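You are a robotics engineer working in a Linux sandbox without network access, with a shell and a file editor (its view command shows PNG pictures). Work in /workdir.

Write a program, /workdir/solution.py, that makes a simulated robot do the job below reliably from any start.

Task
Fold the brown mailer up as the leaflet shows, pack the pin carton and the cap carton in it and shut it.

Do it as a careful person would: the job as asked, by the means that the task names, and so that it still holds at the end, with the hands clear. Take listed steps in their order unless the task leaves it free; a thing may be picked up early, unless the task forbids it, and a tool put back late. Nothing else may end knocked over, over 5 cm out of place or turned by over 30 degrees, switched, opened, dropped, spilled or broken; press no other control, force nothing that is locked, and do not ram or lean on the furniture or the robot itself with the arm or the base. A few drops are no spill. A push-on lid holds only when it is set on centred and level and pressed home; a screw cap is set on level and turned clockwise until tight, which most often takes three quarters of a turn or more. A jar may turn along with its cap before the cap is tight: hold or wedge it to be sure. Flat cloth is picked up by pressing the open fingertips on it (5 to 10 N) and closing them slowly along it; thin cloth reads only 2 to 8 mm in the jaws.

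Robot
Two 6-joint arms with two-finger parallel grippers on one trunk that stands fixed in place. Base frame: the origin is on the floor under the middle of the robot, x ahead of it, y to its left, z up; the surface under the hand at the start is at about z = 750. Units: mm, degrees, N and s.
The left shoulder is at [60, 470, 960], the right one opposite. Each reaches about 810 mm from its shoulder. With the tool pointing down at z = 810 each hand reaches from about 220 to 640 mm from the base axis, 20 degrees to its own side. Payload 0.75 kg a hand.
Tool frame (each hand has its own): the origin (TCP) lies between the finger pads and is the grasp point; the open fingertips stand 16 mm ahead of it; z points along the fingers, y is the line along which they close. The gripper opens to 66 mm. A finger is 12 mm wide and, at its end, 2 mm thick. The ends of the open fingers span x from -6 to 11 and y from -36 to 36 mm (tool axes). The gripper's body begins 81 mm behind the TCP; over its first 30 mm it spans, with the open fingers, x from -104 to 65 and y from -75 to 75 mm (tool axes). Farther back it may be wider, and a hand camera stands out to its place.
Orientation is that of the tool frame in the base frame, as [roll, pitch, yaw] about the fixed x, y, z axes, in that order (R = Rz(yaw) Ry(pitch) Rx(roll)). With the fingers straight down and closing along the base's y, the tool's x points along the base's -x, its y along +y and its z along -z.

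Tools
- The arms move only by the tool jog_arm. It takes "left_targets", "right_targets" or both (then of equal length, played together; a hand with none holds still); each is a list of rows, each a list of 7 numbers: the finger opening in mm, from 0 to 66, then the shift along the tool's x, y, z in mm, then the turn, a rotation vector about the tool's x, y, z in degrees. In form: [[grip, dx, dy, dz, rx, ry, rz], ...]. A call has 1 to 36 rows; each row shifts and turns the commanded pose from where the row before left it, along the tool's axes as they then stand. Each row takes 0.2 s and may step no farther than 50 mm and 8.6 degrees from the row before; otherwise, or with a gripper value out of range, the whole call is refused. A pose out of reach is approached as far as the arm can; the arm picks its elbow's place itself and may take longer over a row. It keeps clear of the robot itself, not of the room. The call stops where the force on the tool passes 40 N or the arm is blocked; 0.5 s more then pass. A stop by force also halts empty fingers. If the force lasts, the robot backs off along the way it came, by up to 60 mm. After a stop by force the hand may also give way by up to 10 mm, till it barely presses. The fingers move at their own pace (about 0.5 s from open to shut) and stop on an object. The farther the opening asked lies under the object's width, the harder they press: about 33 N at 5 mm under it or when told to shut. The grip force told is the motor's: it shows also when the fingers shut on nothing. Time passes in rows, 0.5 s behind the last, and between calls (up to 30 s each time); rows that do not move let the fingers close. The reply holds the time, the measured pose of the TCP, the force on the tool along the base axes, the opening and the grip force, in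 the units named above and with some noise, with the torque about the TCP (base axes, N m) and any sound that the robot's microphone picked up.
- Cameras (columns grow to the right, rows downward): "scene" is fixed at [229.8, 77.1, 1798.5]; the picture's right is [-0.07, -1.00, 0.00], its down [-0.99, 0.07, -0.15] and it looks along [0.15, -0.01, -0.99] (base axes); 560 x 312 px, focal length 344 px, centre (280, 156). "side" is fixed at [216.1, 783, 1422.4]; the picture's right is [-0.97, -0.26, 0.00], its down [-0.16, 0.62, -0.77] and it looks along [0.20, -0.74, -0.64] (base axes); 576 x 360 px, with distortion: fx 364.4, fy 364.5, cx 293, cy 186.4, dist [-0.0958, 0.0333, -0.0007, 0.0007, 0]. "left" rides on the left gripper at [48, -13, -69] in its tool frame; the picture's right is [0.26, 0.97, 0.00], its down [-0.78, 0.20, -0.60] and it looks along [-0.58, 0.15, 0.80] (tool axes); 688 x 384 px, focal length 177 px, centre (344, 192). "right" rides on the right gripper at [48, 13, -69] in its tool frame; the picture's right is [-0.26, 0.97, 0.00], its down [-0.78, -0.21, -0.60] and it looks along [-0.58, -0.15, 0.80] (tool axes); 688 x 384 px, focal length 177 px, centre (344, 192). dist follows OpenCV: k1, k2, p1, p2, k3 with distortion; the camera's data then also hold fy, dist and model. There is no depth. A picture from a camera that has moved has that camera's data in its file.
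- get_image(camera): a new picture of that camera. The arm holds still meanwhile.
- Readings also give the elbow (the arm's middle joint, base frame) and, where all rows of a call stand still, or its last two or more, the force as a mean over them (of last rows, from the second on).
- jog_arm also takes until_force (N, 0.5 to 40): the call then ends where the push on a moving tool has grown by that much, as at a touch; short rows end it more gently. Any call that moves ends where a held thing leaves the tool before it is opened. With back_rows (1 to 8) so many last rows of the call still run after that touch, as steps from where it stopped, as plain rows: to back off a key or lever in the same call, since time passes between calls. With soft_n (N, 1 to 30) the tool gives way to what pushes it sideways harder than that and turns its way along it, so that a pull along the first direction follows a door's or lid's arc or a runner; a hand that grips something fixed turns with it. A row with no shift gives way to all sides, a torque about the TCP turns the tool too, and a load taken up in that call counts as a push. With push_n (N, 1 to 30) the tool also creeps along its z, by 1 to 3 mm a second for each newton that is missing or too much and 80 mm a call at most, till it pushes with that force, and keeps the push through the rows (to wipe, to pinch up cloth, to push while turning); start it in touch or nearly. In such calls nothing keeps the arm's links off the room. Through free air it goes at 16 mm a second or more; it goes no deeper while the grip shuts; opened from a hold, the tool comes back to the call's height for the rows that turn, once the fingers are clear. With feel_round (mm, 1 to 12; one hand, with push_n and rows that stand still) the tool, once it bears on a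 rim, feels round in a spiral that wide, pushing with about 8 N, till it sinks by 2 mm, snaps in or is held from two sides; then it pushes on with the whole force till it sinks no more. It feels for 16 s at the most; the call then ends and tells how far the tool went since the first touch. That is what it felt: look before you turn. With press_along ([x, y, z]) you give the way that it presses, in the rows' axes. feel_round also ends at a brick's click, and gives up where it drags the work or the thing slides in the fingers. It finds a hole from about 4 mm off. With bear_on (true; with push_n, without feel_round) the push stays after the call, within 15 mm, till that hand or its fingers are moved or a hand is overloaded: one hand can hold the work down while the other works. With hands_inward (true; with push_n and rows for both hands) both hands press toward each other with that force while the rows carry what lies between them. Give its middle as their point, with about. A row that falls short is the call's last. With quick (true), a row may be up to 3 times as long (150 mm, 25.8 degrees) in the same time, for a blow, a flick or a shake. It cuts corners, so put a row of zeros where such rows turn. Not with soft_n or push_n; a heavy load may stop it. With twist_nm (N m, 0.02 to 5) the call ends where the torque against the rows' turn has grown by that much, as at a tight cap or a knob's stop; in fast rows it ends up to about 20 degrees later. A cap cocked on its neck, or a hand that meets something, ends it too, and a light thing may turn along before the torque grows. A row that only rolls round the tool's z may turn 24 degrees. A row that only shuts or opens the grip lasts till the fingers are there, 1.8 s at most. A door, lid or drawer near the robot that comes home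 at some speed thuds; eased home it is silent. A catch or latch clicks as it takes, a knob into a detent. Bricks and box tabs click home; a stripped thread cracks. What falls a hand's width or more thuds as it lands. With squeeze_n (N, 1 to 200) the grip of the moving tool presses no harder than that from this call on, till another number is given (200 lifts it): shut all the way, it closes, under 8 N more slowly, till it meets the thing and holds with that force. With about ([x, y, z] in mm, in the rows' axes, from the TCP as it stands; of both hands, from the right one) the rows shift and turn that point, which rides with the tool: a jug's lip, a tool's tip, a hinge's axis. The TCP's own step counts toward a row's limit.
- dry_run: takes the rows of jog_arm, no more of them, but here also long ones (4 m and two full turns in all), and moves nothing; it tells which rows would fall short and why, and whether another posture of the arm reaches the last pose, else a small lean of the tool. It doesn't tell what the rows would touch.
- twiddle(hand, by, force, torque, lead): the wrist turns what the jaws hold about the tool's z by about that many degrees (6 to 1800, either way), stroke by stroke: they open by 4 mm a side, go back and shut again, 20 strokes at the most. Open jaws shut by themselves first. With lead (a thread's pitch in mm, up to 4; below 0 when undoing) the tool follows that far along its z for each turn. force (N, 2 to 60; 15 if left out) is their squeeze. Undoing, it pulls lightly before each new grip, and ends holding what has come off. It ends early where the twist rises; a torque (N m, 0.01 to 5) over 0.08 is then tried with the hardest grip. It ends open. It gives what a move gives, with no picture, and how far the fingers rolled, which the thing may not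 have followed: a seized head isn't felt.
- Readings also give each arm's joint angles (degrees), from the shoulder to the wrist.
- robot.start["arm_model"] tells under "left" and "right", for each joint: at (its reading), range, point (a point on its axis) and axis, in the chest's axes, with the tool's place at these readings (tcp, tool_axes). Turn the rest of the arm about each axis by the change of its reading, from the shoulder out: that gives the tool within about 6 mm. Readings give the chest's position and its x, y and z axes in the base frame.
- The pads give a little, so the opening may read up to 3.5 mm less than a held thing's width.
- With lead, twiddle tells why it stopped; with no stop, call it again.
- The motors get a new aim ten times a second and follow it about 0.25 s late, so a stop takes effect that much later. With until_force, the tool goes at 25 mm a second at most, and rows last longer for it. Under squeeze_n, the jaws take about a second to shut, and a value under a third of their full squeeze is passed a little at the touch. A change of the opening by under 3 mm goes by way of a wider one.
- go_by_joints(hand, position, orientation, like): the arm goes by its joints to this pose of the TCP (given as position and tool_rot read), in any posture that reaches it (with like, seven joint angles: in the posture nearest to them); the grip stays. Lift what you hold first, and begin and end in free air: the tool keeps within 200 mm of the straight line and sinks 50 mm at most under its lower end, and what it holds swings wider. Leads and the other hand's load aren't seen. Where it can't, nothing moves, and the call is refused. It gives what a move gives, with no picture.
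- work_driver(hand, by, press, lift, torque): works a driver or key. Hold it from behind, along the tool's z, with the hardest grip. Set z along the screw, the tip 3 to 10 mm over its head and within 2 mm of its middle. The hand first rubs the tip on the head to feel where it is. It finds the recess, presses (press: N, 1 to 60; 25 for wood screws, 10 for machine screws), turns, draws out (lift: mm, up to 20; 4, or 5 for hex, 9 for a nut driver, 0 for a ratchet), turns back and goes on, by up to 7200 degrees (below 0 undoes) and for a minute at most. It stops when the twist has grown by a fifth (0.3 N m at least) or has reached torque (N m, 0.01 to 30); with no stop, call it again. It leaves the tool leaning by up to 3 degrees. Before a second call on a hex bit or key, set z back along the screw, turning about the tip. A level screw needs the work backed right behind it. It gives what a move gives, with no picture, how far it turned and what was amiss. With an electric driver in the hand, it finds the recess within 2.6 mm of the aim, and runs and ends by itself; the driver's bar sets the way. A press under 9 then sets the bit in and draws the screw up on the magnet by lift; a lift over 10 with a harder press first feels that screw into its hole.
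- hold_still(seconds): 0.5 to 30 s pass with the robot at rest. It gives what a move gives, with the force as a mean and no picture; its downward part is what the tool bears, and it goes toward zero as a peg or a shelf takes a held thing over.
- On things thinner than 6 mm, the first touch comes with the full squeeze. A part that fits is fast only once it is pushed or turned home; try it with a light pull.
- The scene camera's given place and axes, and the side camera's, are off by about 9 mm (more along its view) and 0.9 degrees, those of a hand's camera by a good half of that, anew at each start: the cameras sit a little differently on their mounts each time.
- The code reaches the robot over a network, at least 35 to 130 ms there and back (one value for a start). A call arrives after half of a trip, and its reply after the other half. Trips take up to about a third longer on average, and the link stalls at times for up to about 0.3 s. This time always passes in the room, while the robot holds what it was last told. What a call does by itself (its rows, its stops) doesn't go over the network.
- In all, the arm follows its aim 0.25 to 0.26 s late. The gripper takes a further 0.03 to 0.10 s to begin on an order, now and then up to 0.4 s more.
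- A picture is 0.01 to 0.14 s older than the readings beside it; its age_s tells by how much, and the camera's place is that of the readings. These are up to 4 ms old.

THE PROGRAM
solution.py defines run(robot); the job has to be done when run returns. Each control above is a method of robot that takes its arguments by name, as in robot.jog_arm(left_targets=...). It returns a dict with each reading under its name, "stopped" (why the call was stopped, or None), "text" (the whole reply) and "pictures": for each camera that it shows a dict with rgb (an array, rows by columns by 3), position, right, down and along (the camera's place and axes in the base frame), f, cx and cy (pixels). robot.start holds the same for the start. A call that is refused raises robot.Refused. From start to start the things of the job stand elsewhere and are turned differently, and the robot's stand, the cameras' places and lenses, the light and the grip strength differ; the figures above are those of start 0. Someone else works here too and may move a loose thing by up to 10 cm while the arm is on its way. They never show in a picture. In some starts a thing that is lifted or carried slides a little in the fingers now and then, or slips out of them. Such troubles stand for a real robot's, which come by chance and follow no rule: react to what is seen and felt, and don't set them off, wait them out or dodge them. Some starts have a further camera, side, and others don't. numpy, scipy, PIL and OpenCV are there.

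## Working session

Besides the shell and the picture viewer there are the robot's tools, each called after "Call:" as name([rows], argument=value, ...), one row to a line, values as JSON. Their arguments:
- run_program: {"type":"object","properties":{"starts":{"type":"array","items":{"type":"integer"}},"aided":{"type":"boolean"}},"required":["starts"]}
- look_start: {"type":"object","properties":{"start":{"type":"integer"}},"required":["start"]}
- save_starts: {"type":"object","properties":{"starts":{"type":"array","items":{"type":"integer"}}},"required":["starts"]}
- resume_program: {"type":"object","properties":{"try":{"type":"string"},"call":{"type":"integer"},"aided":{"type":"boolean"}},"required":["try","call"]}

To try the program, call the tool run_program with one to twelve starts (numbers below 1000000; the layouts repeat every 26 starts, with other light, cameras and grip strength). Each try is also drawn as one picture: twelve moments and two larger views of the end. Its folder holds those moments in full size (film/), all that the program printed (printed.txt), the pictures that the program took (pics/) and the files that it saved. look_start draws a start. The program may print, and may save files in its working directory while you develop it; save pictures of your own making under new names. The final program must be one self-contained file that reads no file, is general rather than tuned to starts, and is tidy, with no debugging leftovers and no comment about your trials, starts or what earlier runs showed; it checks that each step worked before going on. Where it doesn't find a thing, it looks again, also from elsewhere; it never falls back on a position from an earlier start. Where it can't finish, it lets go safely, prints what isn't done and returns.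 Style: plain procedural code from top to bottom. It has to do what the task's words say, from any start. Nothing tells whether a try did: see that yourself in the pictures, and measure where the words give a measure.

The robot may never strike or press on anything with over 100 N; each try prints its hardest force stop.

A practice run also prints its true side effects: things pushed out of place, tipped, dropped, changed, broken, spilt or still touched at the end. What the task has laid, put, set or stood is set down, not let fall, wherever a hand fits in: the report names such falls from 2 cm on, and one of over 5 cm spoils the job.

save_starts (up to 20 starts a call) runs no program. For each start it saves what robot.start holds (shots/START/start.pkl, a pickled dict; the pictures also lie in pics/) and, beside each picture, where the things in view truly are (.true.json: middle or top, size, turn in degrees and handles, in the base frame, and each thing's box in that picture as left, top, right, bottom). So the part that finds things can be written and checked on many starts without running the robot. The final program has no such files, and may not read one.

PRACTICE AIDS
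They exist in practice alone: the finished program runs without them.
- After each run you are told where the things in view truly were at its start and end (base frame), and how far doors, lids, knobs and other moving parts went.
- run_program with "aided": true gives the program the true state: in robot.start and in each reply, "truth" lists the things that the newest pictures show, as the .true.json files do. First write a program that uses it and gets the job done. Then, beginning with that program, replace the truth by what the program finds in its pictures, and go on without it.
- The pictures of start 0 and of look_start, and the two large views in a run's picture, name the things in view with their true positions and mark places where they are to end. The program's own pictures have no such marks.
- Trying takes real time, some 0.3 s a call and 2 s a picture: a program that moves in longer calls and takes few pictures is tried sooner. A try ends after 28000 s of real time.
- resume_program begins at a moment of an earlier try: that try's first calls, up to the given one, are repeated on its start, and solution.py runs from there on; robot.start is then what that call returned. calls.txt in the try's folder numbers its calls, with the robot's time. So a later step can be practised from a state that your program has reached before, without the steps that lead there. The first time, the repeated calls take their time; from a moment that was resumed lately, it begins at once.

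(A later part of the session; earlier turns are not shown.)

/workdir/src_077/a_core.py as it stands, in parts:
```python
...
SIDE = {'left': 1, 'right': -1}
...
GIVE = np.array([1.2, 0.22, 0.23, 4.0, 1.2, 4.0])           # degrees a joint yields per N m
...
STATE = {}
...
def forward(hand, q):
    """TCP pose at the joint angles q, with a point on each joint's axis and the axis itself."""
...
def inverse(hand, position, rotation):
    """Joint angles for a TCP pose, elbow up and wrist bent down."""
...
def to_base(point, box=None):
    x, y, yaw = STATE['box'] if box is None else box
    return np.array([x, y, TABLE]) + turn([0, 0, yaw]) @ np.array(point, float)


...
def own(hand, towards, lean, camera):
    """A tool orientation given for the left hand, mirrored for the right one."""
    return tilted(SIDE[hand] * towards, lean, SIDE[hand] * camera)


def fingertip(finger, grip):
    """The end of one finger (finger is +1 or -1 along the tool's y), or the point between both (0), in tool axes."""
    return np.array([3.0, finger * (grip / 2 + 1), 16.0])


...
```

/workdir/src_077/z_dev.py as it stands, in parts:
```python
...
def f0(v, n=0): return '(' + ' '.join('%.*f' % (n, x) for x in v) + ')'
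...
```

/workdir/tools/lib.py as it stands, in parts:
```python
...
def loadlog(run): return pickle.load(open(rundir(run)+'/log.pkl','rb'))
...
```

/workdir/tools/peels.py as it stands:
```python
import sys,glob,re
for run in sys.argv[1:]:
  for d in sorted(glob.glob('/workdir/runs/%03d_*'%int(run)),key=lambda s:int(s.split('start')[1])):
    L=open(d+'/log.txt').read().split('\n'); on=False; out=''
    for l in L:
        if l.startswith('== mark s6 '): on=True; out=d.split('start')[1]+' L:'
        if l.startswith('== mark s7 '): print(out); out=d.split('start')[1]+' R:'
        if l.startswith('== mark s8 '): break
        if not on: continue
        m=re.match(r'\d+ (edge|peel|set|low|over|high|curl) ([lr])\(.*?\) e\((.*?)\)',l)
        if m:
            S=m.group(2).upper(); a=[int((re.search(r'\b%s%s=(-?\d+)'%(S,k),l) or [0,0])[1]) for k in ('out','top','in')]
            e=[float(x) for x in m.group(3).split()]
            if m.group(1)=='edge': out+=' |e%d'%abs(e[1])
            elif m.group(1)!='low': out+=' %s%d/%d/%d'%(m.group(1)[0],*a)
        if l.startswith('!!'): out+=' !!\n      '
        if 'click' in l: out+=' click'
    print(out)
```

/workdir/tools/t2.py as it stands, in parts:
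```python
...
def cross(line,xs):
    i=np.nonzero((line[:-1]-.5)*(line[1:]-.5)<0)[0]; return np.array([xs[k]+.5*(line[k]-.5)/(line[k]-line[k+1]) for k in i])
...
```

Call:
run_program(starts=[3,29,48,52,55,64], aided=true)

```text
start 3: the program ran to its end; ended at 1173 s after 461 calls; force stops 0; side effects: none; picture: runs/078_start3/film.png
truly, at the start (base frame, mm): brown mailer middle [359.0, -51.0, 751.0], turned -94.0 degrees; pin carton middle [306.0, 294.0, 758.0], turned 57.0 degrees; brown mailer inside top [363.0, -51.0, 753.0], turned -94.0 degrees; cap carton middle [465.0, -283.0, 759.0], turned 7.0 degrees; brown mailer left wall top middle [368.0, 99.0, 751.0], turned to -0.0 degrees (shut 90.0, open 0.0); brown mailer right wall top middle [349.0, -202.0, 751.0], turned to -0.0 degrees (shut 90.0, open 0.0); brown mailer left inner wall middle [370.0, 131.0, 751.0], turned to -0.0 degrees (shut 90.0, open 0.0); brown mailer left outer wall middle [366.0, 67.0, 751.0], turned to -0.0 degrees (shut 90.0, open 0.0); brown mailer right inner wall middle [347.0, -234.0, 751.0], turned to -0.0 degrees (shut 90.0, open 0.0); brown mailer right outer wall middle [351.0, -169.0, 751.0], turned to -0.0 degrees (shut 90.0, open 0.0); brown mailer left front ear middle [286.0, 61.0, 751.0], turned to -0.0 degrees (shut 90.0, open 0.0); brown mailer right back ear middle [431.0, -163.0, 751.0], turned to 0.0 degrees (shut 90.0, open 0.0); brown mailer right front ear middle [273.0, -153.0, 751.0], turned to -0.0 degrees (shut 90.0, open 0.0); brown mailer left back ear middle [445.0, 51.0, 751.0], turned to 0.0 degrees (shut 90.0, open 0.0); brown mailer front wall middle [278.0, -46.0, 751.0], turned to 0.0 degrees (shut 90.0,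 open 0.0); brown mailer right lid wing middle [513.0, -160.0, 751.0], turned to 0.0 degrees (shut 90.0, open 0.0)
truly, at the end (base frame, mm): brown mailer middle [379.0, -2.0, 751.0], turned -92.0 degrees; pin carton middle [476.0, 315.0, 758.0], turned 13.0 degrees; brown mailer inside top [383.0, -3.0, 753.0], turned -92.0 degrees; cap carton middle [467.0, -322.0, 759.0], turned -42.0 degrees; green plug middle [295.0, -555.0, 757.0], turned -90.0 degrees; red plug middle [367.0, -555.0, 757.0], turned -90.0 degrees; white plug middle [331.0, -633.0, 757.0], turned -90.0 degrees; black plug middle [439.0, -553.0, 757.0], turned -90.0 degrees; blue plug middle [403.0, -635.0, 757.0], turned -90.0 degrees; yellow plug middle [475.0, -635.0, 757.0], turned -90.0 degrees; brown mailer right wall top middle [373.0, -127.0, 801.0], turned to 43.3 degrees (shut 90.0, open 0.0)
truly, parts that move: brown mailer left wall top turns from 90 (shut) to 0 (open) degrees: -0 at the start, -0.3 to 98.7 on the way, 94.1 at the end; brown mailer right wall top turns from 90 (shut) to 0 (open) degrees: -0 at the start, -0.7 to 80.8 on the way, 43.3 at the end; brown mailer left inner wall turns from 90 (shut) to 0 (open) degrees: -0 at the start, -0.3 to 113.7 on the way, 85.2 at the end; brown mailer left outer wall turns from 90 (shut) to 0 (open) degrees: -0 at the start, -0.1 to 90.4 on the way, 89.5 at the end; brown mailer right inner wall turns from 90 (shut) to 0 (open) degrees: -0 at the start, -0.3 to 136.6 on the way, 75.1 at the end; brown mailer right outer wall turns from 90 (shut) to 0 (open) degrees: -0 at the start, -1.5 to 90.5 on the way, 51.3 at the end; brown mailer left front ear turns from 90 (shut) to 0 (open) degrees: -0 at the start, -13.4 to 144.1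 on the way, 89.4 at the end; brown mailer right back ear turns from 90 (shut) to 0 (open) degrees: 0 at the start, -35.5 to 143.6 on the way, 84.8 at the end
SUMMARY step 8 t 1173.0 real 1667 ['8:its tab did not click home', '8:its tab did not click home', '8:its tab did not click home'] [3 -2 1 y0] Rtop=43

start 29: the program ran to its end; ended at 914 s after 363 calls; force stops 0; side effects: sample mailer front is still touched; picture: runs/078_start29/film.png
truly, at the start (base frame, mm): brown mailer middle [359.0, -51.0, 751.0], turned -94.0 degrees; pin carton middle [306.0, 294.0, 758.0], turned 57.0 degrees; brown mailer inside top [363.0, -51.0, 753.0], turned -94.0 degrees; cap carton middle [465.0, -283.0, 759.0], turned 7.0 degrees; brown mailer right inner wall middle [347.0, -234.0, 751.0], turned to -0.0 degrees (shut 90.0, open 0.0); brown mailer right wall top middle [349.0, -202.0, 751.0], turned to -0.0 degrees (shut 90.0, open 0.0); brown mailer right outer wall middle [351.0, -169.0, 751.0], turned to -0.0 degrees (shut 90.0, open 0.0); brown mailer right front ear middle [273.0, -153.0, 751.0], turned to -0.0 degrees (shut 90.0, open 0.0); brown mailer right back ear middle [431.0, -163.0, 751.0], turned to 0.0 degrees (shut 90.0, open 0.0); brown mailer right lid wing middle [513.0, -160.0, 751.0], turned to 0.0 degrees (shut 90.0, open 0.0); brown mailer front wall middle [278.0, -46.0, 751.0], turned to 0.0 degrees (shut 90.0, open 0.0); brown mailer back wall middle [440.0, -56.0, 751.0], turned to -0.0 degrees (shut 90.0, open 0.0); brown mailer left wall top middle [368.0, 99.0, 751.0], turned to -0.0 degrees (shut 90.0, open 0.0); brown mailer left inner wall middle [370.0, 131.0, 751.0], turned to -0.0 degrees (shut 90.0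, open 0.0); brown mailer left outer wall middle [366.0, 67.0, 751.0], turned to -0.0 degrees (shut 90.0, open 0.0); brown mailer left front ear middle [286.0, 61.0, 751.0], turned to -0.0 degrees (shut 90.0, open 0.0)
truly, at the end (base frame, mm): brown mailer middle [378.0, -8.0, 752.0], turned -90.0 degrees; pin carton middle [472.0, 314.0, 758.0], turned 14.0 degrees; brown mailer inside top [382.0, -8.0, 753.0], turned -90.0 degrees; cap carton middle [466.0, -320.0, 759.0], turned -40.0 degrees; brown mailer front wall middle [327.0, -8.0, 781.0], turned to 89.6 degrees (shut 90.0, open 0.0); brown mailer left front ear middle [349.0, 77.0, 780.0], turned to 89.4 degrees (shut 90.0, open 0.0); brown mailer right lid wing middle [433.0, -106.0, 861.0], turned to -2.6 degrees (shut 90.0, open 0.0); brown mailer left inner wall middle [379.0, 74.0, 781.0], turned to 84.7 degrees (shut 90.0, open 0.0); brown mailer left outer wall middle [379.0, 81.0, 781.0], turned to 89.5 degrees (shut 90.0, open 0.0); brown mailer left wall top middle [378.0, 77.0, 810.0], turned to 94.6 degrees (shut 90.0, open 0.0); brown mailer right wall top middle [378.0, -93.0, 810.0], turned to 95.0 degrees (shut 90.0, open 0.0); brown mailer left back ear middle [408.0, 77.0, 780.0], turned to 89.4 degrees (shut 90.0, open 0.0); brown mailer right outer wall middle [378.0, -96.0, 781.0], turned to 89.5 degrees (shut 90.0, open 0.0); brown mailer right inner wall middle [378.0, -89.0, 781.0], turned to 84.3 degrees (shut 90.0, open 0.0); brown mailer back wall middle [430.0, -8.0, 781.0], turned to 88.5 degrees (shut 90.0, open 0.0); brown mailer right front ear middle [349.0, -93.0, 780.0], turned to 89.4 degrees (shut 90.0, open 0.0)
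truly, parts that move: brown mailer right inner wall turns from 90 (shut) to 0 (open) degrees: -0 at the start, -0.3 to 109.4 on the way, 84.3 at the end; brown mailer right wall top turns from 90 (shut) to 0 (open) degrees: -0 at the start, -0.7 to 97.6 on the way, 95 at the end; brown mailer right outer wall turns from 90 (shut) to 0 (open) degrees: -0 at the start, -1.3 to 90.4 on the way, 89.5 at the end; brown mailer right front ear turns from 90 (shut) to 0 (open) degrees: -0 at the start, -13.6 to 144.9 on the way, 89.4 at the end; brown mailer right back ear turns from 90 (shut) to 0 (open) degrees: 0 at the start, -35.1 to 145 on the way, 89.4 at the end; brown mailer right lid wing turns from 90 (shut) to 0 (open) degrees: 0 at the start, -12.5 to 57 on the way, -2.6 at the end; brown mailer front wall turns from 90 (shut) to 0 (open) degrees: 0 at the start, 0 to 141.4 on the way, 89.6 at the end; brown mailer back wall turns from 90 (shut) to 0 (open) degrees: -0 at the start, -0 to 149.9 on the way, 88.5 at the end
SUMMARY step 8 t 913.8 real 1302 ['1:a carton slipped out of the fingers', '5:the front wall slid in the fingers that hold it'] [-1 -3 2 y-1] Lbe=89 Lfe=89 Lin=85 Lout=90 Ltop=95 Rfe=89 Rin=84 Rlidw=-3 Rout=90 Rtop=95 b=88 f=90

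start 48: the program ran to its end; ended at 1162 s after 452 calls; force stops 0; side effects: none; picture: runs/078_start48/film.png
truly, at the start (base frame, mm): brown mailer middle [370.0, -129.0, 751.0], turned -109.0 degrees; pin carton middle [535.0, 178.0, 758.0], turned 156.0 degrees; brown mailer inside top [374.0, -130.0, 753.0], turned -109.0 degrees; cap carton middle [441.0, -466.0, 759.0], turned -136.0 degrees; brown mailer left front ear middle [330.0, -1.0, 751.0], turned to -0.0 degrees (shut 90.0, open 0.0); brown mailer right outer wall middle [332.0, -240.0, 751.0], turned to -0.0 degrees (shut 90.0, open 0.0); brown mailer right wall top middle [321.0, -271.0, 751.0], turned to -0.0 degrees (shut 90.0, open 0.0); brown mailer right back ear middle [410.0, -256.0, 751.0], turned to 0.0 degrees (shut 90.0, open 0.0); brown mailer right inner wall middle [310.0, -301.0, 751.0], turned to -0.0 degrees (shut 90.0, open 0.0); brown mailer front wall middle [294.0, -102.0, 751.0], turned to 0.0 degrees (shut 90.0, open 0.0); brown mailer left outer wall middle [409.0, -17.0, 751.0], turned to -0.0 degrees (shut 90.0, open 0.0); brown mailer right front ear middle [260.0, -204.0, 751.0], turned to -0.0 degrees (shut 90.0, open 0.0); brown mailer right lid wing middle [490.0, -274.0, 751.0], turned to 0.0 degrees (shut 90.0, open 0.0); brown mailer left wall top middle [420.0, 14.0, 751.0], turned to -0.0 degrees (shut 90.0, open 0.0); brown mailer back wall middle [447.0, -155.0, 751.0], turned to -0.0 degrees (shut 90.0, open 0.0); brown mailer left inner wall middle [430.0, 44.0, 751.0], turned to -0.0 degrees (shut 90.0, open 0.0)
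truly, at the end (base frame, mm): brown mailer middle [391.0, 4.0, 751.0], turned -93.0 degrees; pin carton middle [564.0, 269.0, 758.0], turned 90.0 degrees; brown mailer inside top [395.0, 4.0, 753.0], turned -93.0 degrees; cap carton middle [441.0, -466.0, 759.0], turned -136.0 degrees; green plug middle [345.0, -655.0, 757.0], turned -90.0 degrees; red plug middle [417.0, -655.0, 757.0], turned -90.0 degrees; black plug middle [489.0, -653.0, 757.0], turned -90.0 degrees; white plug middle [381.0, -733.0, 757.0], turned -90.0 degrees; blue plug middle [453.0, -735.0, 757.0], turned -90.0 degrees; yellow plug middle [525.0, -735.0, 757.0], turned -90.0 degrees; brown mailer right wall top middle [385.0, -121.0, 801.0], turned to 38.3 degrees (shut 90.0, open 0.0)
truly, parts that move: brown mailer left front ear turns from 90 (shut) to 0 (open) degrees: -0 at the start, -9.3 to 141.3 on the way, 89.4 at the end; brown mailer right outer wall turns from 90 (shut) to 0 (open) degrees: -0 at the start, -1.4 to 90.5 on the way, 51.6 at the end; brown mailer right wall top turns from 90 (shut) to 0 (open) degrees: -0 at the start, -0.7 to 68.5 on the way, 38.3 at the end; brown mailer right back ear turns from 90 (shut) to 0 (open) degrees: 0 at the start, -29.5 to 142.4 on the way, 84.6 at the end; brown mailer right inner wall turns from 90 (shut) to 0 (open) degrees: -0 at the start, -0.2 to 139.2 on the way, 80.2 at the end; brown mailer front wall turns from 90 (shut) to 0 (open) degrees: 0 at the start, 0 to 139.3 on the way, 89.3 at the end; brown mailer left outer wall turns from 90 (shut) to 0 (open) degrees: -0 at the start, -0.1 to 90.4 on the way, 89.5 at the end; brown mailer right front ear turns from 90 (shut) to 0 (open) degrees: -0 at the start, -9.3 to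 143.3 on the way, 85.8 at the end
SUMMARY step 8 t 1161.9 real 1703 ['8:its tab did not click home', '8:its tab did not click home', '8:its tab did not click home'] [2 5 1 y0] Rtop=38

start 52: the program ran to its end; ended at 1303 s after 527 calls; force stops 2, the hardest at 40 N; side effects: none; picture: runs/078_start52/film.png
truly, at the start (base frame, mm): brown mailer middle [386.0, 25.0, 751.0], turned -61.0 degrees; pin carton middle [337.0, 367.0, 758.0], turned -127.0 degrees; brown mailer inside top [390.0, 27.0, 753.0], turned -61.0 degrees; cap carton middle [390.0, -240.0, 759.0], turned -34.0 degrees; brown mailer right front ear middle [368.0, -107.0, 751.0], turned to -0.0 degrees (shut 90.0, open 0.0); brown mailer front wall middle [315.0, -14.0, 751.0], turned to 0.0 degrees (shut 90.0, open 0.0); brown mailer right outer wall middle [443.0, -78.0, 751.0], turned to -0.0 degrees (shut 90.0, open 0.0); brown mailer right wall top middle [459.0, -107.0, 751.0], turned to -0.0 degrees (shut 90.0, open 0.0); brown mailer right inner wall middle [474.0, -135.0, 751.0], turned to -0.0 degrees (shut 90.0, open 0.0); brown mailer right back ear middle [508.0, -31.0, 751.0], turned to 0.0 degrees (shut 90.0, open 0.0); brown mailer left front ear middle [265.0, 81.0, 751.0], turned to -0.0 degrees (shut 90.0, open 0.0); brown mailer back wall middle [457.0, 64.0, 751.0], turned to -0.0 degrees (shut 90.0, open 0.0); brown mailer left inner wall middle [298.0, 185.0, 751.0], turned to -0.0 degrees (shut 90.0, open 0.0); brown mailer left outer wall middle [329.0, 129.0, 751.0], turned to -0.0 degrees (shut 90.0, open 0.0); brown mailer left wall top middle [313.0, 157.0, 751.0], turned to -0.0 degrees (shut 90.0, open 0.0); brown mailer left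 back ear middle [404.0, 158.0, 751.0], turned to 0.0 degrees (shut 90.0, open 0.0)
truly, at the end (base frame, mm): brown mailer middle [376.0, 1.0, 751.0], turned -91.0 degrees; pin carton middle [464.0, 362.0, 758.0], turned -139.0 degrees; brown mailer inside top [380.0, 1.0, 753.0], turned -91.0 degrees; cap carton middle [469.0, -313.0, 759.0], turned -40.0 degrees; green plug middle [295.0, -505.0, 757.0], turned -90.0 degrees; red plug middle [367.0, -505.0, 757.0], turned -90.0 degrees; white plug middle [331.0, -583.0, 757.0], turned -90.0 degrees; blue plug middle [403.0, -585.0, 757.0], turned -90.0 degrees; black plug middle [439.0, -503.0, 757.0], turned -90.0 degrees; yellow plug middle [475.0, -585.0, 757.0], turned -90.0 degrees; brown mailer right wall top middle [374.0, -124.0, 801.0], turned to 35.6 degrees (shut 90.0, open 0.0)
truly, parts that move: brown mailer right front ear turns from 90 (shut) to 0 (open) degrees: -0 at the start, -9.9 to 146.7 on the way, 86.5 at the end; brown mailer front wall turns from 90 (shut) to 0 (open) degrees: 0 at the start, 0 to 139.6 on the way, 89.2 at the end; brown mailer right outer wall turns from 90 (shut) to 0 (open) degrees: -0 at the start, -1.5 to 90.5 on the way, 51.8 at the end; brown mailer right wall top turns from 90 (shut) to 0 (open) degrees: -0 at the start, -0.7 to 63.1 on the way, 35.6 at the end; brown mailer right inner wall turns from 90 (shut) to 0 (open) degrees: -0 at the start, -0.3 to 140.1 on the way, 79.2 at the end; brown mailer right back ear turns from 90 (shut) to 0 (open) degrees: 0 at the start, -30.4 to 143.1 on the way, 84.5 at the end; brown mailer left front ear turns from 90 (shut) to 0 (open) degrees: -0 at the start, -9.9 to 143.2 on the way, 89.4 at the end; brown mailer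 back wall turns from 90 (shut) to 0 (open) degrees: -0 at the start, -0 to 148.9 on the way, 87.3 at the end
SUMMARY step 8 t 1303.4 real 1882 ['7:stopped in row 10 (left hand): the force on the to', '7:stopped in row 12 (left hand): the force on the to', '8:its tab did not click home', '8:its tab did not click home', '8:its tab did not click home'] [-2 4 1 y1] Rtop=36

start 55: the program ran to its end; ended at 853 s after 337 calls; force stops 0; side effects: sample mailer front is still touched; picture: runs/078_start55/film.png
truly, at the start (base frame, mm): brown mailer middle [359.0, -51.0, 751.0], turned -94.0 degrees; pin carton middle [306.0, 294.0, 758.0], turned 57.0 degrees; brown mailer inside top [363.0, -51.0, 753.0], turned -94.0 degrees; cap carton middle [465.0, -283.0, 759.0], turned 7.0 degrees; brown mailer left inner wall middle [370.0, 131.0, 751.0], turned to -0.0 degrees (shut 90.0, open 0.0); brown mailer left wall top middle [368.0, 99.0, 751.0], turned to -0.0 degrees (shut 90.0, open 0.0); brown mailer left outer wall middle [366.0, 67.0, 751.0], turned to -0.0 degrees (shut 90.0, open 0.0); brown mailer left front ear middle [286.0, 61.0, 751.0], turned to -0.0 degrees (shut 90.0, open 0.0); brown mailer left back ear middle [445.0, 51.0, 751.0], turned to 0.0 degrees (shut 90.0, open 0.0); brown mailer right front ear middle [273.0, -153.0, 751.0], turned to -0.0 degrees (shut 90.0, open 0.0); brown mailer right outer wall middle [351.0, -169.0, 751.0], turned to -0.0 degrees (shut 90.0, open 0.0); brown mailer right wall top middle [349.0, -202.0, 751.0], turned to -0.0 degrees (shut 90.0, open 0.0); brown mailer right inner wall middle [347.0, -234.0, 751.0], turned to -0.0 degrees (shut 90.0, open 0.0); brown mailer front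 wall middle [278.0, -46.0, 751.0], turned to 0.0 degrees (shut 90.0, open 0.0); brown mailer right back ear middle [431.0, -163.0, 751.0], turned to 0.0 degrees (shut 90.0, open 0.0); brown mailer back wall middle [440.0, -56.0, 751.0], turned to -0.0 degrees (shut 90.0, open 0.0)
truly, at the end (base frame, mm): brown mailer middle [385.0, -5.0, 752.0], turned -92.0 degrees; pin carton middle [473.0, 313.0, 758.0], turned 13.0 degrees; brown mailer inside top [389.0, -5.0, 753.0], turned -92.0 degrees; cap carton middle [467.0, -320.0, 759.0], turned -40.0 degrees; brown mailer front wall middle [333.0, -3.0, 781.0], turned to 88.4 degrees (shut 90.0, open 0.0); brown mailer left front ear middle [359.0, 81.0, 780.0], turned to 89.4 degrees (shut 90.0, open 0.0); brown mailer left inner wall middle [388.0, 76.0, 781.0], turned to 84.9 degrees (shut 90.0, open 0.0); brown mailer right lid wing middle [438.0, -106.0, 861.0], turned to -0.9 degrees (shut 90.0, open 0.0); brown mailer left wall top middle [388.0, 80.0, 810.0], turned to 94.4 degrees (shut 90.0, open 0.0); brown mailer left outer wall middle [388.0, 83.0, 781.0], turned to 89.5 degrees (shut 90.0, open 0.0); brown mailer right wall top middle [381.0, -90.0, 810.0], turned to 94.9 degrees (shut 90.0, open 0.0); brown mailer left back ear middle [419.0, 79.0, 781.0], turned to 89.4 degrees (shut 90.0, open 0.0); brown mailer right outer wall middle [381.0, -94.0, 781.0], turned to 89.5 degrees (shut 90.0, open 0.0); brown mailer right inner wall middle [382.0, -87.0, 781.0], turned to 84.4 degrees (shut 90.0, open 0.0); brown mailer back wall middle [438.0, -7.0, 781.0], turned to 87.0 degrees (shut 90.0, open 0.0); brown mailer right back ear middle [412.0, -92.0, 781.0], turned to 89.4 degrees (shut 90.0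, open 0.0)
truly, parts that move: brown mailer left inner wall turns from 90 (shut) to 0 (open) degrees: -0 at the start, -0 to 118.4 on the way, 84.9 at the end; brown mailer left wall top turns from 90 (shut) to 0 (open) degrees: -0 at the start, -0.1 to 99.1 on the way, 94.4 at the end; brown mailer left outer wall turns from 90 (shut) to 0 (open) degrees: -0 at the start, -0.1 to 90.4 on the way, 89.5 at the end; brown mailer left front ear turns from 90 (shut) to 0 (open) degrees: -0 at the start, -10.4 to 140.8 on the way, 89.4 at the end; brown mailer left back ear turns from 90 (shut) to 0 (open) degrees: 0 at the start, -31.1 to 144.3 on the way, 89.4 at the end; brown mailer right front ear turns from 90 (shut) to 0 (open) degrees: -0 at the start, -10.4 to 140.7 on the way, 89.4 at the end; brown mailer right outer wall turns from 90 (shut) to 0 (open) degrees: -0 at the start, -1.4 to 90.4 on the way, 89.5 at the end; brown mailer right wall top turns from 90 (shut) to 0 (open) degrees: -0 at the start, -0.5 to 98.5 on the way, 94.9 at the end
SUMMARY step 8 t 852.8 real 1202  [0 -2 2 y-1] Lbe=89 Lfe=89 Lin=85 Lout=90 Ltop=94 Rbe=89 Rin=84 Rout=90 Rtop=95 b=87 f=88

start 64: the program ran to its end; ended at 853 s after 330 calls; force stops 0; side effects: sample mailer front is still touched; picture: runs/078_start64/film.png
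truly, at the start (base frame, mm): brown mailer middle [326.0, -7.0, 751.0], turned -70.0 degrees; pin carton middle [315.0, 318.0, 758.0], turned 84.0 degrees; brown mailer inside top [330.0, -5.0, 753.0], turned -70.0 degrees; cap carton middle [348.0, -275.0, 759.0], turned 25.0 degrees; brown mailer right outer wall middle [366.0, -118.0, 751.0], turned to -0.0 degrees (shut 90.0, open 0.0); brown mailer right front ear middle [288.0, -135.0, 751.0], turned to -0.0 degrees (shut 90.0, open 0.0); brown mailer right wall top middle [377.0, -149.0, 751.0], turned to -0.0 degrees (shut 90.0, open 0.0); brown mailer right inner wall middle [388.0, -179.0, 751.0], turned to -0.0 degrees (shut 90.0, open 0.0); brown mailer right back ear middle [437.0, -81.0, 751.0], turned to 0.0 degrees (shut 90.0, open 0.0); brown mailer left back ear middle [364.0, 121.0, 751.0], turned to 0.0 degrees (shut 90.0, open 0.0); brown mailer front wall middle [250.0, -34.0, 751.0], turned to 0.0 degrees (shut 90.0, open 0.0); brown mailer left outer wall middle [286.0, 104.0, 751.0], turned to -0.0 degrees (shut 90.0, open 0.0); brown mailer left wall top middle [275.0, 135.0, 751.0], turned to -0.0 degrees (shut 90.0, open 0.0); brown mailer left inner wall middle [264.0, 165.0, 751.0], turned to -0.0 degrees (shut 90.0, open 0.0); brown mailer back wall middle [402.0, 21.0, 751.0], turned to -0.0 degrees (shut 90.0, open 0.0); brown mailer left lid wing middle [444.0, 140.0, 751.0], turned to 0.0 degrees (shut 90.0, open 0.0)
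truly, at the end (base frame, mm): brown mailer middle [378.0, -1.0, 751.0], turned -91.0 degrees; pin carton middle [469.0, 327.0, 758.0], turned 40.0 degrees; brown mailer inside top [382.0, -1.0, 753.0], turned -91.0 degrees; cap carton middle [471.0, -315.0, 759.0], turned -40.0 degrees; brown mailer front wall middle [326.0, 0.0, 781.0], turned to 88.5 degrees (shut 90.0, open 0.0); brown mailer left front ear middle [350.0, 85.0, 780.0], turned to 89.4 degrees (shut 90.0, open 0.0); brown mailer left inner wall middle [380.0, 80.0, 781.0], turned to 84.9 degrees (shut 90.0, open 0.0); brown mailer right lid wing middle [434.0, -101.0, 860.0], turned to -0.7 degrees (shut 90.0, open 0.0); brown mailer left outer wall middle [380.0, 88.0, 781.0], turned to 89.5 degrees (shut 90.0, open 0.0); brown mailer left wall top middle [380.0, 84.0, 810.0], turned to 94.4 degrees (shut 90.0, open 0.0); brown mailer right wall top middle [376.0, -86.0, 810.0], turned to 95.0 degrees (shut 90.0, open 0.0); brown mailer left back ear middle [410.0, 83.0, 781.0], turned to 89.4 degrees (shut 90.0, open 0.0); brown mailer right outer wall middle [376.0, -90.0, 781.0], turned to 89.5 degrees (shut 90.0, open 0.0); brown mailer right inner wall middle [376.0, -82.0, 781.0], turned to 84.3 degrees (shut 90.0, open 0.0); brown mailer right front ear middle [346.0, -85.0, 780.0], turned to 89.4 degrees (shut 90.0, open 0.0); brown mailer right back ear middle [407.0, -87.0, 781.0], turned to 89.4 degrees (shut 90.0, open 0.0)
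truly, parts that move: brown mailer right outer wall turns from 90 (shut) to 0 (open) degrees: -0 at the start, -1.5 to 90.4 on the way, 89.5 at the end; brown mailer right front ear turns from 90 (shut) to 0 (open) degrees: -0 at the start, -16.1 to 146.1 on the way, 89.4 at the end; brown mailer right wall top turns from 90 (shut) to 0 (open) degrees: -0 at the start, -0.9 to 98.1 on the way, 95 at the end; brown mailer right inner wall turns from 90 (shut) to 0 (open) degrees: -0 at the start, -0.4 to 113.5 on the way, 84.3 at the end; brown mailer right back ear turns from 90 (shut) to 0 (open) degrees: 0 at the start, -40.2 to 146.1 on the way, 89.4 at the end; brown mailer left back ear turns from 90 (shut) to 0 (open) degrees: 0 at the start, -40.2 to 142.3 on the way, 89.4 at the end; brown mailer front wall turns from 90 (shut) to 0 (open) degrees: 0 at the start, 0 to 142.2 on the way, 88.5 at the end; brown mailer left outer wall turns from 90 (shut) to 0 (open) degrees: -0 at the start, -0.1 to 90.4 on the way, 89.5 at the end
SUMMARY step 8 t 852.7 real 1225  [0 -1 1 y0] Lbe=89 Lfe=89 Lin=85 Lout=90 Ltop=94 Rbe=89 Rfe=89 Rin=84 Rout=90 Rtop=95 f=88
```

```bash
cd /workdir; python3 tools/peels.py 78 | grep -v "p5[0-9]/3"| cut -c1-200; W=170 ./lg 78.52 7 8 'L\w*|tuck|lid|Rw|Rbe|Rfe|b|f' | head -22;  W=170 ./lg 78.55 7 8 'L\w*|tuck|lid|Rw|Rbe|Rfe|b|f' | head -22
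```

```text
3 L: |e4 p14/10/9 h18/11/10 s3/0/0 |e7 p17/7/6 h20/9/8 s6/0/0 c54/7/6 s0/0/0 o90/72/9 click
3 R: |e2 p0/8/8 p0/10/46 s0/0/21 |e14 p8/5/30 h10/7/34 s0/0/22 c34/12/46 s0/0/24 o90/12/74 !!
       click |e15 p51/42/76 h51/42/76 s51/42/76 |e15 p51/42/76 h51/42/76 s51/42/76 c51/42/76 s0/42/76 o81/42/76 click !!
       click
29 L: |e2 p14/9/8 h17/10/10 s3/0/0 |e8 p17/7/7 h18/11/11 s4/0/0 c54/7/6 s0/0/0 o90/73/8 click
29 R: |e2 p0/9/9 p0/12/45 s0/0/22 |e16 p8/4/30 h10/6/33 s0/0/23 c34/11/45 s0/0/22 o90/38/44 click
48 L: |e3 p14/9/8 h17/12/11 s2/0/0 |e6 p16/7/6 h18/11/10 s4/0/0 c54/7/6 s0/0/0 o90/69/9 click
48 R: |e1 p0/8/8 p0/12/44 s0/0/21 |e15 p7/4/29 h10/6/33 s0/0/22 c34/12/46 s0/0/23 o90/11/79 !!
       click
52 L: |e4 p13/10/9 h18/11/10 s3/0/0 !!
       !!
       |e8 p16/7/6 h20/9/8 s6/0/0 |e14 p18/6/6 h21/8/7 s7/0/0 c54/7/6 s0/0/0 o90/69/9 click
52 R: |e3 p0/7/7 p0/12/44 s0/0/21 |e15 p7/4/28 h9/6/32 s0/0/22 c32/12/47 s0/0/24 o90/12/77 !!
       click
55 L: |e4 p14/10/9 h18/10/9 s4/0/0 |e10 p18/7/6 h21/8/8 s6/0/0 c55/7/6 s0/0/0 o90/64/9 click
55 R: |e3 p9/5/5 |e3 p4/8/8 p21/10/10 s6/0/0 |e15 p18/6/5 h22/8/7 s7/0/0 c55/7/6 s0/0/0 o90/68/9 click
64 L: |e2 p15/9/8 h18/10/9 s4/0/0 |e15 p17/7/6 h18/11/10 s4/0/0 c55/7/6 s0/0/0 o90/71/9 click
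64 R: |e0 p0/7/7 p0/13/42 s0/0/20 |e16 p9/5/28 h11/7/32 s0/0/21 c41/11/38 s0/0/21 o90/49/40 click
335 LOC s (379.3 -3.5 1.6) sh0.96 {} [-1 0 1 y0]
337 LOC s (379.7 -4.0 1.5) sh0.94 {} [-2 0 1 y0]
340 pinch front wall l(-52 25 25) e(0.7 -0.7 1.3) F(1 -2 -1) g2.1 [-2 -1 4 y0 t2]
341 press l(-55 27 24) e(-1.5 1.1 -0.0) F(2 -2 14) g2.2 [-3 -1 6 y0 t5]
345 LOC s+r (378.5 -5.8 1.4) sh0.84 {} [-1 1 2 y1]
349 down r(-25 -223 -0) e(0.6 -2.6 -0.7) F(2 1 2) [-1 2 2 y0]
350 edge r(-30 -208 -0) e(-4.1 3.2 0.1) F(1 -10 1) [-1 3 1 y0]
352 peel r(-29 -205 14) e(-3.3 0.0 -1.9) F(-1 -7 -0) [-1 4 2 y0] Rin=7 Rtop=7
353 peel r(-29 -183 48) e(-3.0 0.3 0.7) F(-0 -5 5) [-1 4 1 y0] Rin=44 Rtop=12
355 set r(-26 -214 45) e(-0.1 -0.9 -0.6) F(-0 -0 0) [-1 4 2 y0] Rin=21
358 down r(-26 -223 -0) e(0.4 -2.7 -0.7) F(-0 1 4) [-1 4 2 y0] Rin=21
359 edge r(-40 -195 1) e(-14.4 15.8 1.1) F(-2 -0 -0) [-1 4 2 y0] Rin=21
361 peel r(-36 -187 33) e(-9.6 9.0 -1.7) F(-0 -0 -2) [-1 4 2 y0] Rin=28 Rout=7 Rtop=4
362 high r(-35 -181 41) e(-9.1 6.7 -2.1) F(-1 -0 -2) [-1 4 2 y0] Rin=32 Rout=9 Rtop=6
364 set r(-26 -214 45) e(-0.3 -0.5 -0.8) F(3 1 -1) [-1 4 2 y0] Rin=22
366 low r(-10 -202 1) e(-2.1 -2.8 -1.7) F(-3 -1 0) [-1 4 2 y0] Rin=22
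367 curl r(-5 -139 87) e(0.7 -3.9 -2.1) F(-0 -3 -0) [-1 4 1 y0] Rin=47 Rout=32 Rtop=12
369 set r(-9 -237 84) e(0.9 -1.6 -0.8) F(0 0 -1) [-1 4 2 y0] Rin=24
372 over r(4 -53 69) e(2.6 -0.9 3.1) F(0 -0 2) [-1 4 1 y0] Rin=77 Rout=90 Rtop=12
375 comb r(3 -53 58) e(-0.3 0.8 3.6) F(0 0 1) [-1 4 1 y0] Rin=103 Rout=86 Rtop=11
376 comb r(6 -59 46) e(0.0 1.5 3.8) F(1 0 0) [-1 4 1 y0] Rin=127 Rout=87 Rtop=10
377 comb r(7 -63 39) e(-1.2 3.6 5.3) F(0 1 2) [-1 4 1 y0] Rin=140 Rout=90 Rtop=11
273 LOC s (382.6 -1.8 0.7) sh0.99 {} [0 -3 2 y-1]
275 LOC s (382.6 -1.6 0.7) sh0.98 {} [0 -3 2 y-1]
278 pinch front wall l(-52 26 25) e(0.7 0.2 0.7) F(0 -1 -0) g1.9 [1 -5 5 y-2 t3]
279 press l(-53 27 23) e(-0.3 1.7 -0.7) F(1 -1 17) g2.0 [0 -4 6 y-2 t5]
283 LOC s+r (383.7 -3.4 -0.1) sh0.85 {} [0 -3 2 y-1]
287 down r(-26 -223 0) e(-0.1 -3.0 -0.2) F(-3 -4 8) [0 -3 2 y-1]
288 edge r(-29 -208 0) e(-2.6 3.0 0.0) F(2 -8 -0) [0 -3 1 y-1]
290 peel r(-33 -197 17) e(-7.1 9.0 1.1) F(-1 -2 -1) [0 -2 2 y-1] Rin=5 Rout=9 Rtop=5
294 down r(-25 -222 0) e(0.6 -2.1 -0.2) F(-0 -1 6) [0 -2 2 y-2]
295 edge r(-29 -208 0) e(-3.2 3.5 -0.0) F(0 -10 -0) [0 -2 2 y-2]
297 peel r(-30 -201 17) e(-3.7 3.8 0.6) F(-2 -6 0) [0 -2 2 y-2] Rin=8 Rout=4 Rtop=8
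298 peel r(-33 -181 46) e(-6.7 2.5 -2.2) F(-1 -3 -1) [0 -2 2 y-2] Rin=10 Rout=21 Rtop=10
300 set r(-28 -214 47) e(-2.0 -0.6 1.3) F(-0 -1 -0) [1 -2 2 y-2] Rout=6
303 down r(-27 -221 0) e(-0.6 -1.4 0.0) F(0 2 2) [1 -2 2 y-2] Rout=6
304 edge r(-36 -196 2) e(-10.0 15.1 2.0) F(0 -1 -1) [1 -2 2 y-2] Rout=8
306 peel r(-35 -188 35) e(-8.6 7.9 -0.4) F(0 0 -2) [1 -2 2 y-2] Rin=5 Rout=18 Rtop=6
307 high r(-33 -181 44) e(-7.0 6.1 -0.5) F(0 0 -1) [1 -2 2 y-2] Rin=7 Rout=22 Rtop=8
309 set r(-25 -213 48) e(0.6 0.8 2.1) F(-0 1 -0) [1 -2 2 y-2] Rout=7
311 low r(-8 -202 2) e(-0.4 -2.8 -0.1) F(-1 -1 -1) [1 -2 2 y-2] Rout=7
312 curl r(-4 -139 91) e(2.1 -3.7 1.3) F(1 -1 -0) [1 -2 2 y-2] Rin=6 Rout=55 Rtop=7
314 set r(-11 -234 87) e(-1.0 0.9 2.1) F(-0 1 -1) [1 -2 2 y-2]
317 over r(6 -54 70) e(4.1 -1.8 4.2) F(-1 -1 1) [1 -2 2 y-2] Rin=9 Rout=90 Rtop=68
```

```bash
cd /workdir && W=210 ./lg 78.52 6 7 'tuck|lid|Rw|Rbe|Rfe|b|f|Lbe|Lfe' | grep -v LOC | head -32; cat > /tmp/f.py <<'E'
exec(open('/workdir/tools/lib.py').read())
for run in ('78.52','77.52','77.48'):
  L=loadlog(run)
  for i,(n,k,h,r) in enumerate(L):
    if r.get('stopped') and 'force' in r['stopped']:
        for n,k,h,r in L[i-1:i+1]:
            print(run,n,r['t'],*[f0(r[x+'_'+y],1) for x in ('left',) for y in ('position','tool_rot','ft_force','torque')], f0(r['right_ft_force']))
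E
python3 /tmp/f.py
```

```text
217 behind l(74 66 47) e(-1.1 0.4 -1.2) F(-1 1 1) [-2 -1 2 y1]
218 prop l(54 65 52) e(0.6 -0.5 -0.5) F(5 -2 -1) [-2 -1 3 y1 t2]
220 back l(80 200 97) e(0.7 0.2 -1.5) F(2 -1 -0) [-2 -1 2 y1]
224 down l(-26 222 0) e(0.3 2.0 -0.1) F(1 0 3) [-2 -1 2 y1]
225 edge l(-30 206 0) e(-4.3 -4.8 0.0) F(-0 10 1) [-2 -2 2 y1]
227 peel l(-33 188 33) e(-7.1 -7.8 -1.5) F(-0 2 -1) [-2 -3 2 y1] Lin=9 Lout=13 Ltop=10
228 high l(-33 180 42) e(-6.9 -7.1 -2.0) F(1 -0 -1) [-2 -3 2 y1] Lin=10 Lout=18 Ltop=11
230 set l(-27 212 46) e(-0.8 -1.2 0.5) F(2 0 0) [-2 -3 2 y1] Lout=3
233 down l(-29 222 0) e(-2.6 1.6 -0.2) F(-2 2 8) [-2 -3 2 y1] Lout=3
!! roll the left side wall over: stopped in row 10 (left hand): the force on the tool passed its limit at 40 N (the readings are from after the stop); the commanded pose is now the measured one
234  [-3 -2 2 y2] Lout=3
248 pinch front wall r(-52 -26 24) e(1.1 -0.4 0.2) F(-0 -0 -2) g2.2 [1 0 2 y1] Lout=4
249 press r(-54 -26 24) e(-1.0 -0.6 -0.2) F(0 2 17) g2.2 [-1 0 2 y2] Lout=4
257 down l(-27 224 0) e(-1.1 3.7 -0.2) F(-6 8 13) [-2 0 2 y1] Lout=4
!! roll the left side wall over: stopped in row 12 (left hand): the force on the tool passed its limit at 40 N (the readings are from after the stop); the commanded pose is now the measured one
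258  [-3 1 2 y2] Lout=4
272 pinch front wall r(-53 -25 24) e(-0.1 0.2 0.3) F(-1 -2 1) g2.2 [0 0 2 y0] Lout=4
274 press r(-54 -28 24) e(-0.5 -2.1 -0.3) F(0 1 15) g2.3 [-1 -3 2 y1] Lout=4
280 behind l(74 67 48) e(-0.9 0.7 0.4) F(-3 2 -1) [-3 -1 2 y1] Lout=4
281 prop l(54 67 52) e(0.6 1.4 -0.3) F(1 -2 -2) [-3 -1 3 y1 t2] Lout=4
283 back l(80 201 96) e(0.4 0.6 -1.9) F(3 -0 -2) [-3 -1 2 y1]
287 down l(-27 223 0) e(-1.1 3.4 -0.2) F(-4 7 12) [-3 -1 2 y1] Lout=4
288 edge l(-32 203 1) e(-6.4 -8.3 0.6) F(-0 7 2) [-3 -1 1 y2] Lout=4
290 peel l(-35 187 34) e(-8.8 -8.6 -0.7) F(0 3 -1) [-3 -2 2 y2] Lin=6 Lout=16 Ltop=7
291 high l(-33 181 43) e(-7.2 -6.9 -1.2) F(-0 1 -1) [-3 -2 2 y2] Lin=8 Lout=20 Ltop=9
293 set l(-27 212 46) e(-0.7 -1.5 0.2) F(1 -1 -0) [-3 -2 2 y2] Lout=6
296 down l(-29 222 0) e(-2.5 2.4 -0.2) F(-3 3 8) [-3 -2 2 y2] Lout=6
297 edge l(-37 196 2) e(-11.1 -14.9 1.5) F(1 1 0) [-3 -2 2 y2] Lout=7
299 peel l(-34 186 34) e(-7.7 -9.8 -0.5) F(2 1 -0) [-3 -2 2 y2] Lin=6 Lout=18 Ltop=6
300 high l(-34 181 43) e(-8.1 -6.9 -1.0) F(-1 2 0) [-3 -2 2 y2] Lin=7 Lout=21 Ltop=8
302 set l(-26 211 47) e(-0.2 -2.2 0.6) F(1 -1 -0) [-3 -2 2 y2] Lout=7
304 low l(-10 200 1) e(-1.7 1.4 -1.1) F(-1 1 0) [-3 -2 2 y2] Lout=7
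78.52 233 597.1 (350.1 204.2 783.2) (-149.6 0.0 177.9) (-2.0 1.8 8.3) (0.3 0.2 -0.0) (0 1 19)
78.52 234 599.7 (348.8 190.0 783.6) (-148.9 -0.6 179.3) (0.6 -4.3 1.2) (0.0 0.1 0.1) (-0 0 0)
78.52 257 644.2 (342.1 204.5 783.5) (-149.4 0.1 -180.0) (-5.8 7.7 12.8) (0.6 0.2 0.1) (-1 2 17)
78.52 258 647.0 (343.9 194.0 783.6) (-149.0 -0.8 -177.9) (0.6 -2.3 0.0) (-0.0 0.0 0.1) (-0 -0 0)
77.52 240 609.7 (350.8 206.8 783.3) (-149.6 0.0 177.0) (-2.8 1.3 5.7) (0.1 0.1 0.1) (-1 0 17)
77.52 241 611.9 (351.0 197.1 783.8) (-148.9 -0.7 178.9) (0.7 -2.0 0.0) (-0.0 0.0 0.1) (0 -1 -0)
77.48 212 562.4 (360.9 200.1 781.2) (-150.6 -0.1 -178.6) (-3.8 4.7 11.1) (0.4 0.2 0.1) (-1 0 17)
77.48 213 564.6 (363.6 191.6 781.4) (-150.3 -1.0 -176.2) (2.0 -1.9 1.7) (0.0 -0.1 -0.0) (-0 -1 1)
```

```bash
cd /workdir; cat > /tmp/f.py <<'E'
import glob,re
for run in (71,72,77,78):
  for hand in 'lr':
    o=[]
    for d in sorted(glob.glob('/workdir/runs/%03d_*'%run)):
        L=open(d+'/log.txt').read()
        if '== mark s6' not in L: continue
        L=L[L.index('== mark s6'):]
        L=L[:L.index('== mark s8')] if '== mark s8' in L else L
        m=re.findall(r'\d+ down %s\(\S+ \S+ (\S+)\) e\(\S+ (\S+) (\S+)\) F\(\S+ (\S+) (\S+)\)'%hand,L)[:2]
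        o.append(d.split('start')[1]+':'+','.join('%s/%s'%(x[2],x[4]) for x in m))
    print(run,hand,*o)
E
python3 /tmp/f.py
```

```text
71 l 0:1.2/2,1.2/8 11:2.0/9,1.8/9 15:-0.2/1,-0.0/2 16:0.2/2,0.1/5 19:1.1/2,1.5/-0 2:0.5/5,0.3/5 21:0.9/4,0.9/6 23:-0.0/2,0.5/0 4:1.1/3,1.1/6 6:-0.3/-1,0.0/0 8:-0.4/2,-0.4/3 9:-0.5/6,-0.6/4
71 r 0:-0.1/4,-0.1/1 11:2.5/12,2.2/11 15:1.6/10,1.6/11 16:0.2/9,0.2/5 19:-1.1/3,-0.3/1 2:1.2/3,1.0/6 21:1.5/6,1.7/8 23:-1.2/1,-1.3/3 4:-0.4/3,-0.5/2 6:-0.2/0,-0.3/2 8:-1.4/6,-1.5/4 9:1.0/1,1.2/5
72 l 24:-0.2/4,0.6/-0 25:-1.0/1,-0.0/1 27:1.5/10,1.8/8 29:0.8/7,0.8/4 31:2.3/13,2.2/6 33:-0.0/0,-0.5/-2 36:1.3/9,1.0/8 38:1.6/10,1.6/3 39:0.1/2,0.0/6 40:0.9/4,0.8/5 43:0.5/4,0.8/1 46:2.2/4,2.4/10
72 r 24:1.2/5,1.2/4 25:0.5/5,0.4/0 27:0.9/5,0.9/2 29:0.4/1,0.7/1 31:-0.1/2,-0.1/1 33:0.3/4,0.2/6 36:1.0/9,1.0/8 38:1.3/14,1.4/17 39:2.0/4,2.2/5 40:-0.4/2,0.1/-1 43:0.0/2,0.0/4 46:-0.2/4,-0.3/2
77 l 48:-1.2/11,-1.2/5 49:0.3/17,0.4/15 52:-0.2/6,-0.3/9 55:-0.5/11,-0.6/10 56:0.2/6,0.2/11 61:-1.0/8,-1.1/7 62:0.6/6,0.5/6 64:0.6/10,0.7/10 65:-0.4/9,-0.2/11 66:0.0/9,0.1/8 69:1.1/16,1.3/15 70:1.2/7,1.1/9
77 r 48:-0.2/7,-0.2/11 49:-0.6/6,-0.6/7 52:-0.7/6,-0.6/3 55:0.0/11,-0.1/12 56:-0.6/6,-0.9/8 61:0.9/14,0.9/7 62:1.3/9,1.1/5 64:1.7/14,1.7/16 65:1.4/12,1.5/10 66:-1.0/4,-1.3/4 69:0.2/11,0.2/11 70:-1.3/6,-1.5/6
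78 l 29:1.1/5,1.0/8 3:1.1/11,1.0/6 48:-1.3/8,-1.1/2 52:-0.1/3,-0.2/8 55:0.4/1,-0.2/3 64:1.1/10,1.2/17
78 r 29:0.8/6,1.2/9 3:0.2/9,0.2/9 48:-0.2/6,-0.1/5 52:-0.7/2,-0.7/4 55:-0.2/8,-0.2/6 64:1.9/15,1.8/7
```

```bash
cd /workdir && cat > /tmp/f.py <<'E'
exec(open('/workdir/tools/lib.py').read())
STATE['box']=np.array([378.,0,0])
for hand in ('left',):
  side=SIDE[hand]
  for towards in (90,105,75):
   for lean in (10,20,30,36,42,48,56):
    R=own(hand,towards,lean,180); tip=to_base((-26,215*side,0)); pos=tip-R@fingertip(side,66); q=inverse(hand,pos,R)
    P,A=forward(hand,q)[2:]
    J=np.cross(A,tip-P).T
    C=J@np.diag(np.radians(GIVE)/1000)@J.T
    print(towards,lean,f0(q),'Czz %.2f Czb %.2f Cza %.2f Cbb %.2f Cab %.2f Caa %.2f  mu_jam %.2f'%(C[2,2],C[2,1],C[2,0],C[1,1],C[0,1],C[0,0],-C[2,2]/C[2,1]))
E
python3 /tmp/f.py
```

```text
90 10 (-40 28 112 -13 35 -30) Czz 0.73 Czb -0.45 Cza 0.48 Cbb 3.28 Cab 1.34 Caa 3.29  mu_jam 1.61
90 20 (-36 26 117 -34 29 -7) Czz 0.77 Czb -0.56 Cza 0.50 Cbb 2.94 Cab 1.29 Caa 3.18  mu_jam 1.37
90 30 (-31 25 122 -60 30 21) Czz 0.84 Czb -0.65 Cza 0.47 Cbb 2.82 Cab 1.36 Caa 3.04  mu_jam 1.30
90 36 (-28 26 124 -72 33 36) Czz 0.91 Czb -0.73 Cza 0.48 Cbb 2.82 Cab 1.31 Caa 2.98  mu_jam 1.26
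90 42 (-25 27 126 -82 38 48) Czz 1.01 Czb -0.79 Cza 0.54 Cbb 2.76 Cab 1.21 Caa 3.05  mu_jam 1.28
90 48 (-22 29 128 -89 44 57) Czz 1.10 Czb -0.81 Cza 0.63 Cbb 2.64 Cab 1.11 Caa 3.27  mu_jam 1.37
90 56 (-18 32 128 -94 52 67) Czz 1.21 Czb -0.76 Cza 0.72 Cbb 2.43 Cab 1.07 Caa 3.72  mu_jam 1.59
105 10 (-42 27 113 -11 32 -33) Czz 0.74 Czb -0.45 Cza 0.54 Cbb 3.19 Cab 1.25 Caa 3.25  mu_jam 1.63
105 20 (-38 24 121 -33 22 -9) Czz 0.77 Czb -0.51 Cza 0.62 Cbb 2.68 Cab 1.19 Caa 3.15  mu_jam 1.50
105 30 (-34 23 127 -72 20 33) Czz 0.80 Czb -0.54 Cza 0.53 Cbb 2.66 Cab 1.50 Caa 2.84  mu_jam 1.47
105 36 (-32 23 131 -93 24 56) Czz 0.88 Czb -0.67 Cza 0.52 Cbb 2.80 Cab 1.42 Caa 2.62  mu_jam 1.30
105 42 (-29 24 133 -107 30 72) Czz 0.98 Czb -0.76 Cza 0.61 Cbb 2.76 Cab 1.28 Caa 2.69  mu_jam 1.30
105 48 (-26 26 136 -114 38 82) Czz 1.08 Czb -0.76 Cza 0.71 Cbb 2.62 Cab 1.26 Caa 2.99  mu_jam 1.42
105 56 (-23 30 138 -120 49 92) Czz 1.19 Czb -0.69 Cza 0.78 Cbb 2.44 Cab 1.42 Caa 3.56  mu_jam 1.71
75 10 (-40 29 110 -15 38 -28) Czz 0.73 Czb -0.45 Cza 0.41 Cbb 3.42 Cab 1.44 Caa 3.33  mu_jam 1.61
75 20 (-34 28 113 -33 37 -8) Czz 0.78 Czb -0.61 Cza 0.37 Cbb 3.27 Cab 1.36 Caa 3.19  mu_jam 1.27
75 30 (-29 28 116 -50 39 11) Czz 0.89 Czb -0.77 Cza 0.35 Cbb 3.22 Cab 1.27 Caa 3.09  mu_jam 1.16
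75 36 (-26 29 117 -58 43 21) Czz 0.98 Czb -0.86 Cza 0.38 Cbb 3.19 Cab 1.15 Caa 3.09  mu_jam 1.14
75 42 (-23 31 117 -65 47 30) Czz 1.09 Czb -0.93 Cza 0.44 Cbb 3.14 Cab 1.01 Caa 3.15  mu_jam 1.17
75 48 (-20 33 118 -70 52 37) Czz 1.20 Czb -0.97 Cza 0.52 Cbb 3.04 Cab 0.85 Caa 3.30  mu_jam 1.24
75 56 (-17 36 117 -75 59 44) Czz 1.32 Czb -0.95 Cza 0.63 Cbb 2.87 Cab 0.67 Caa 3.61  mu_jam 1.39
```

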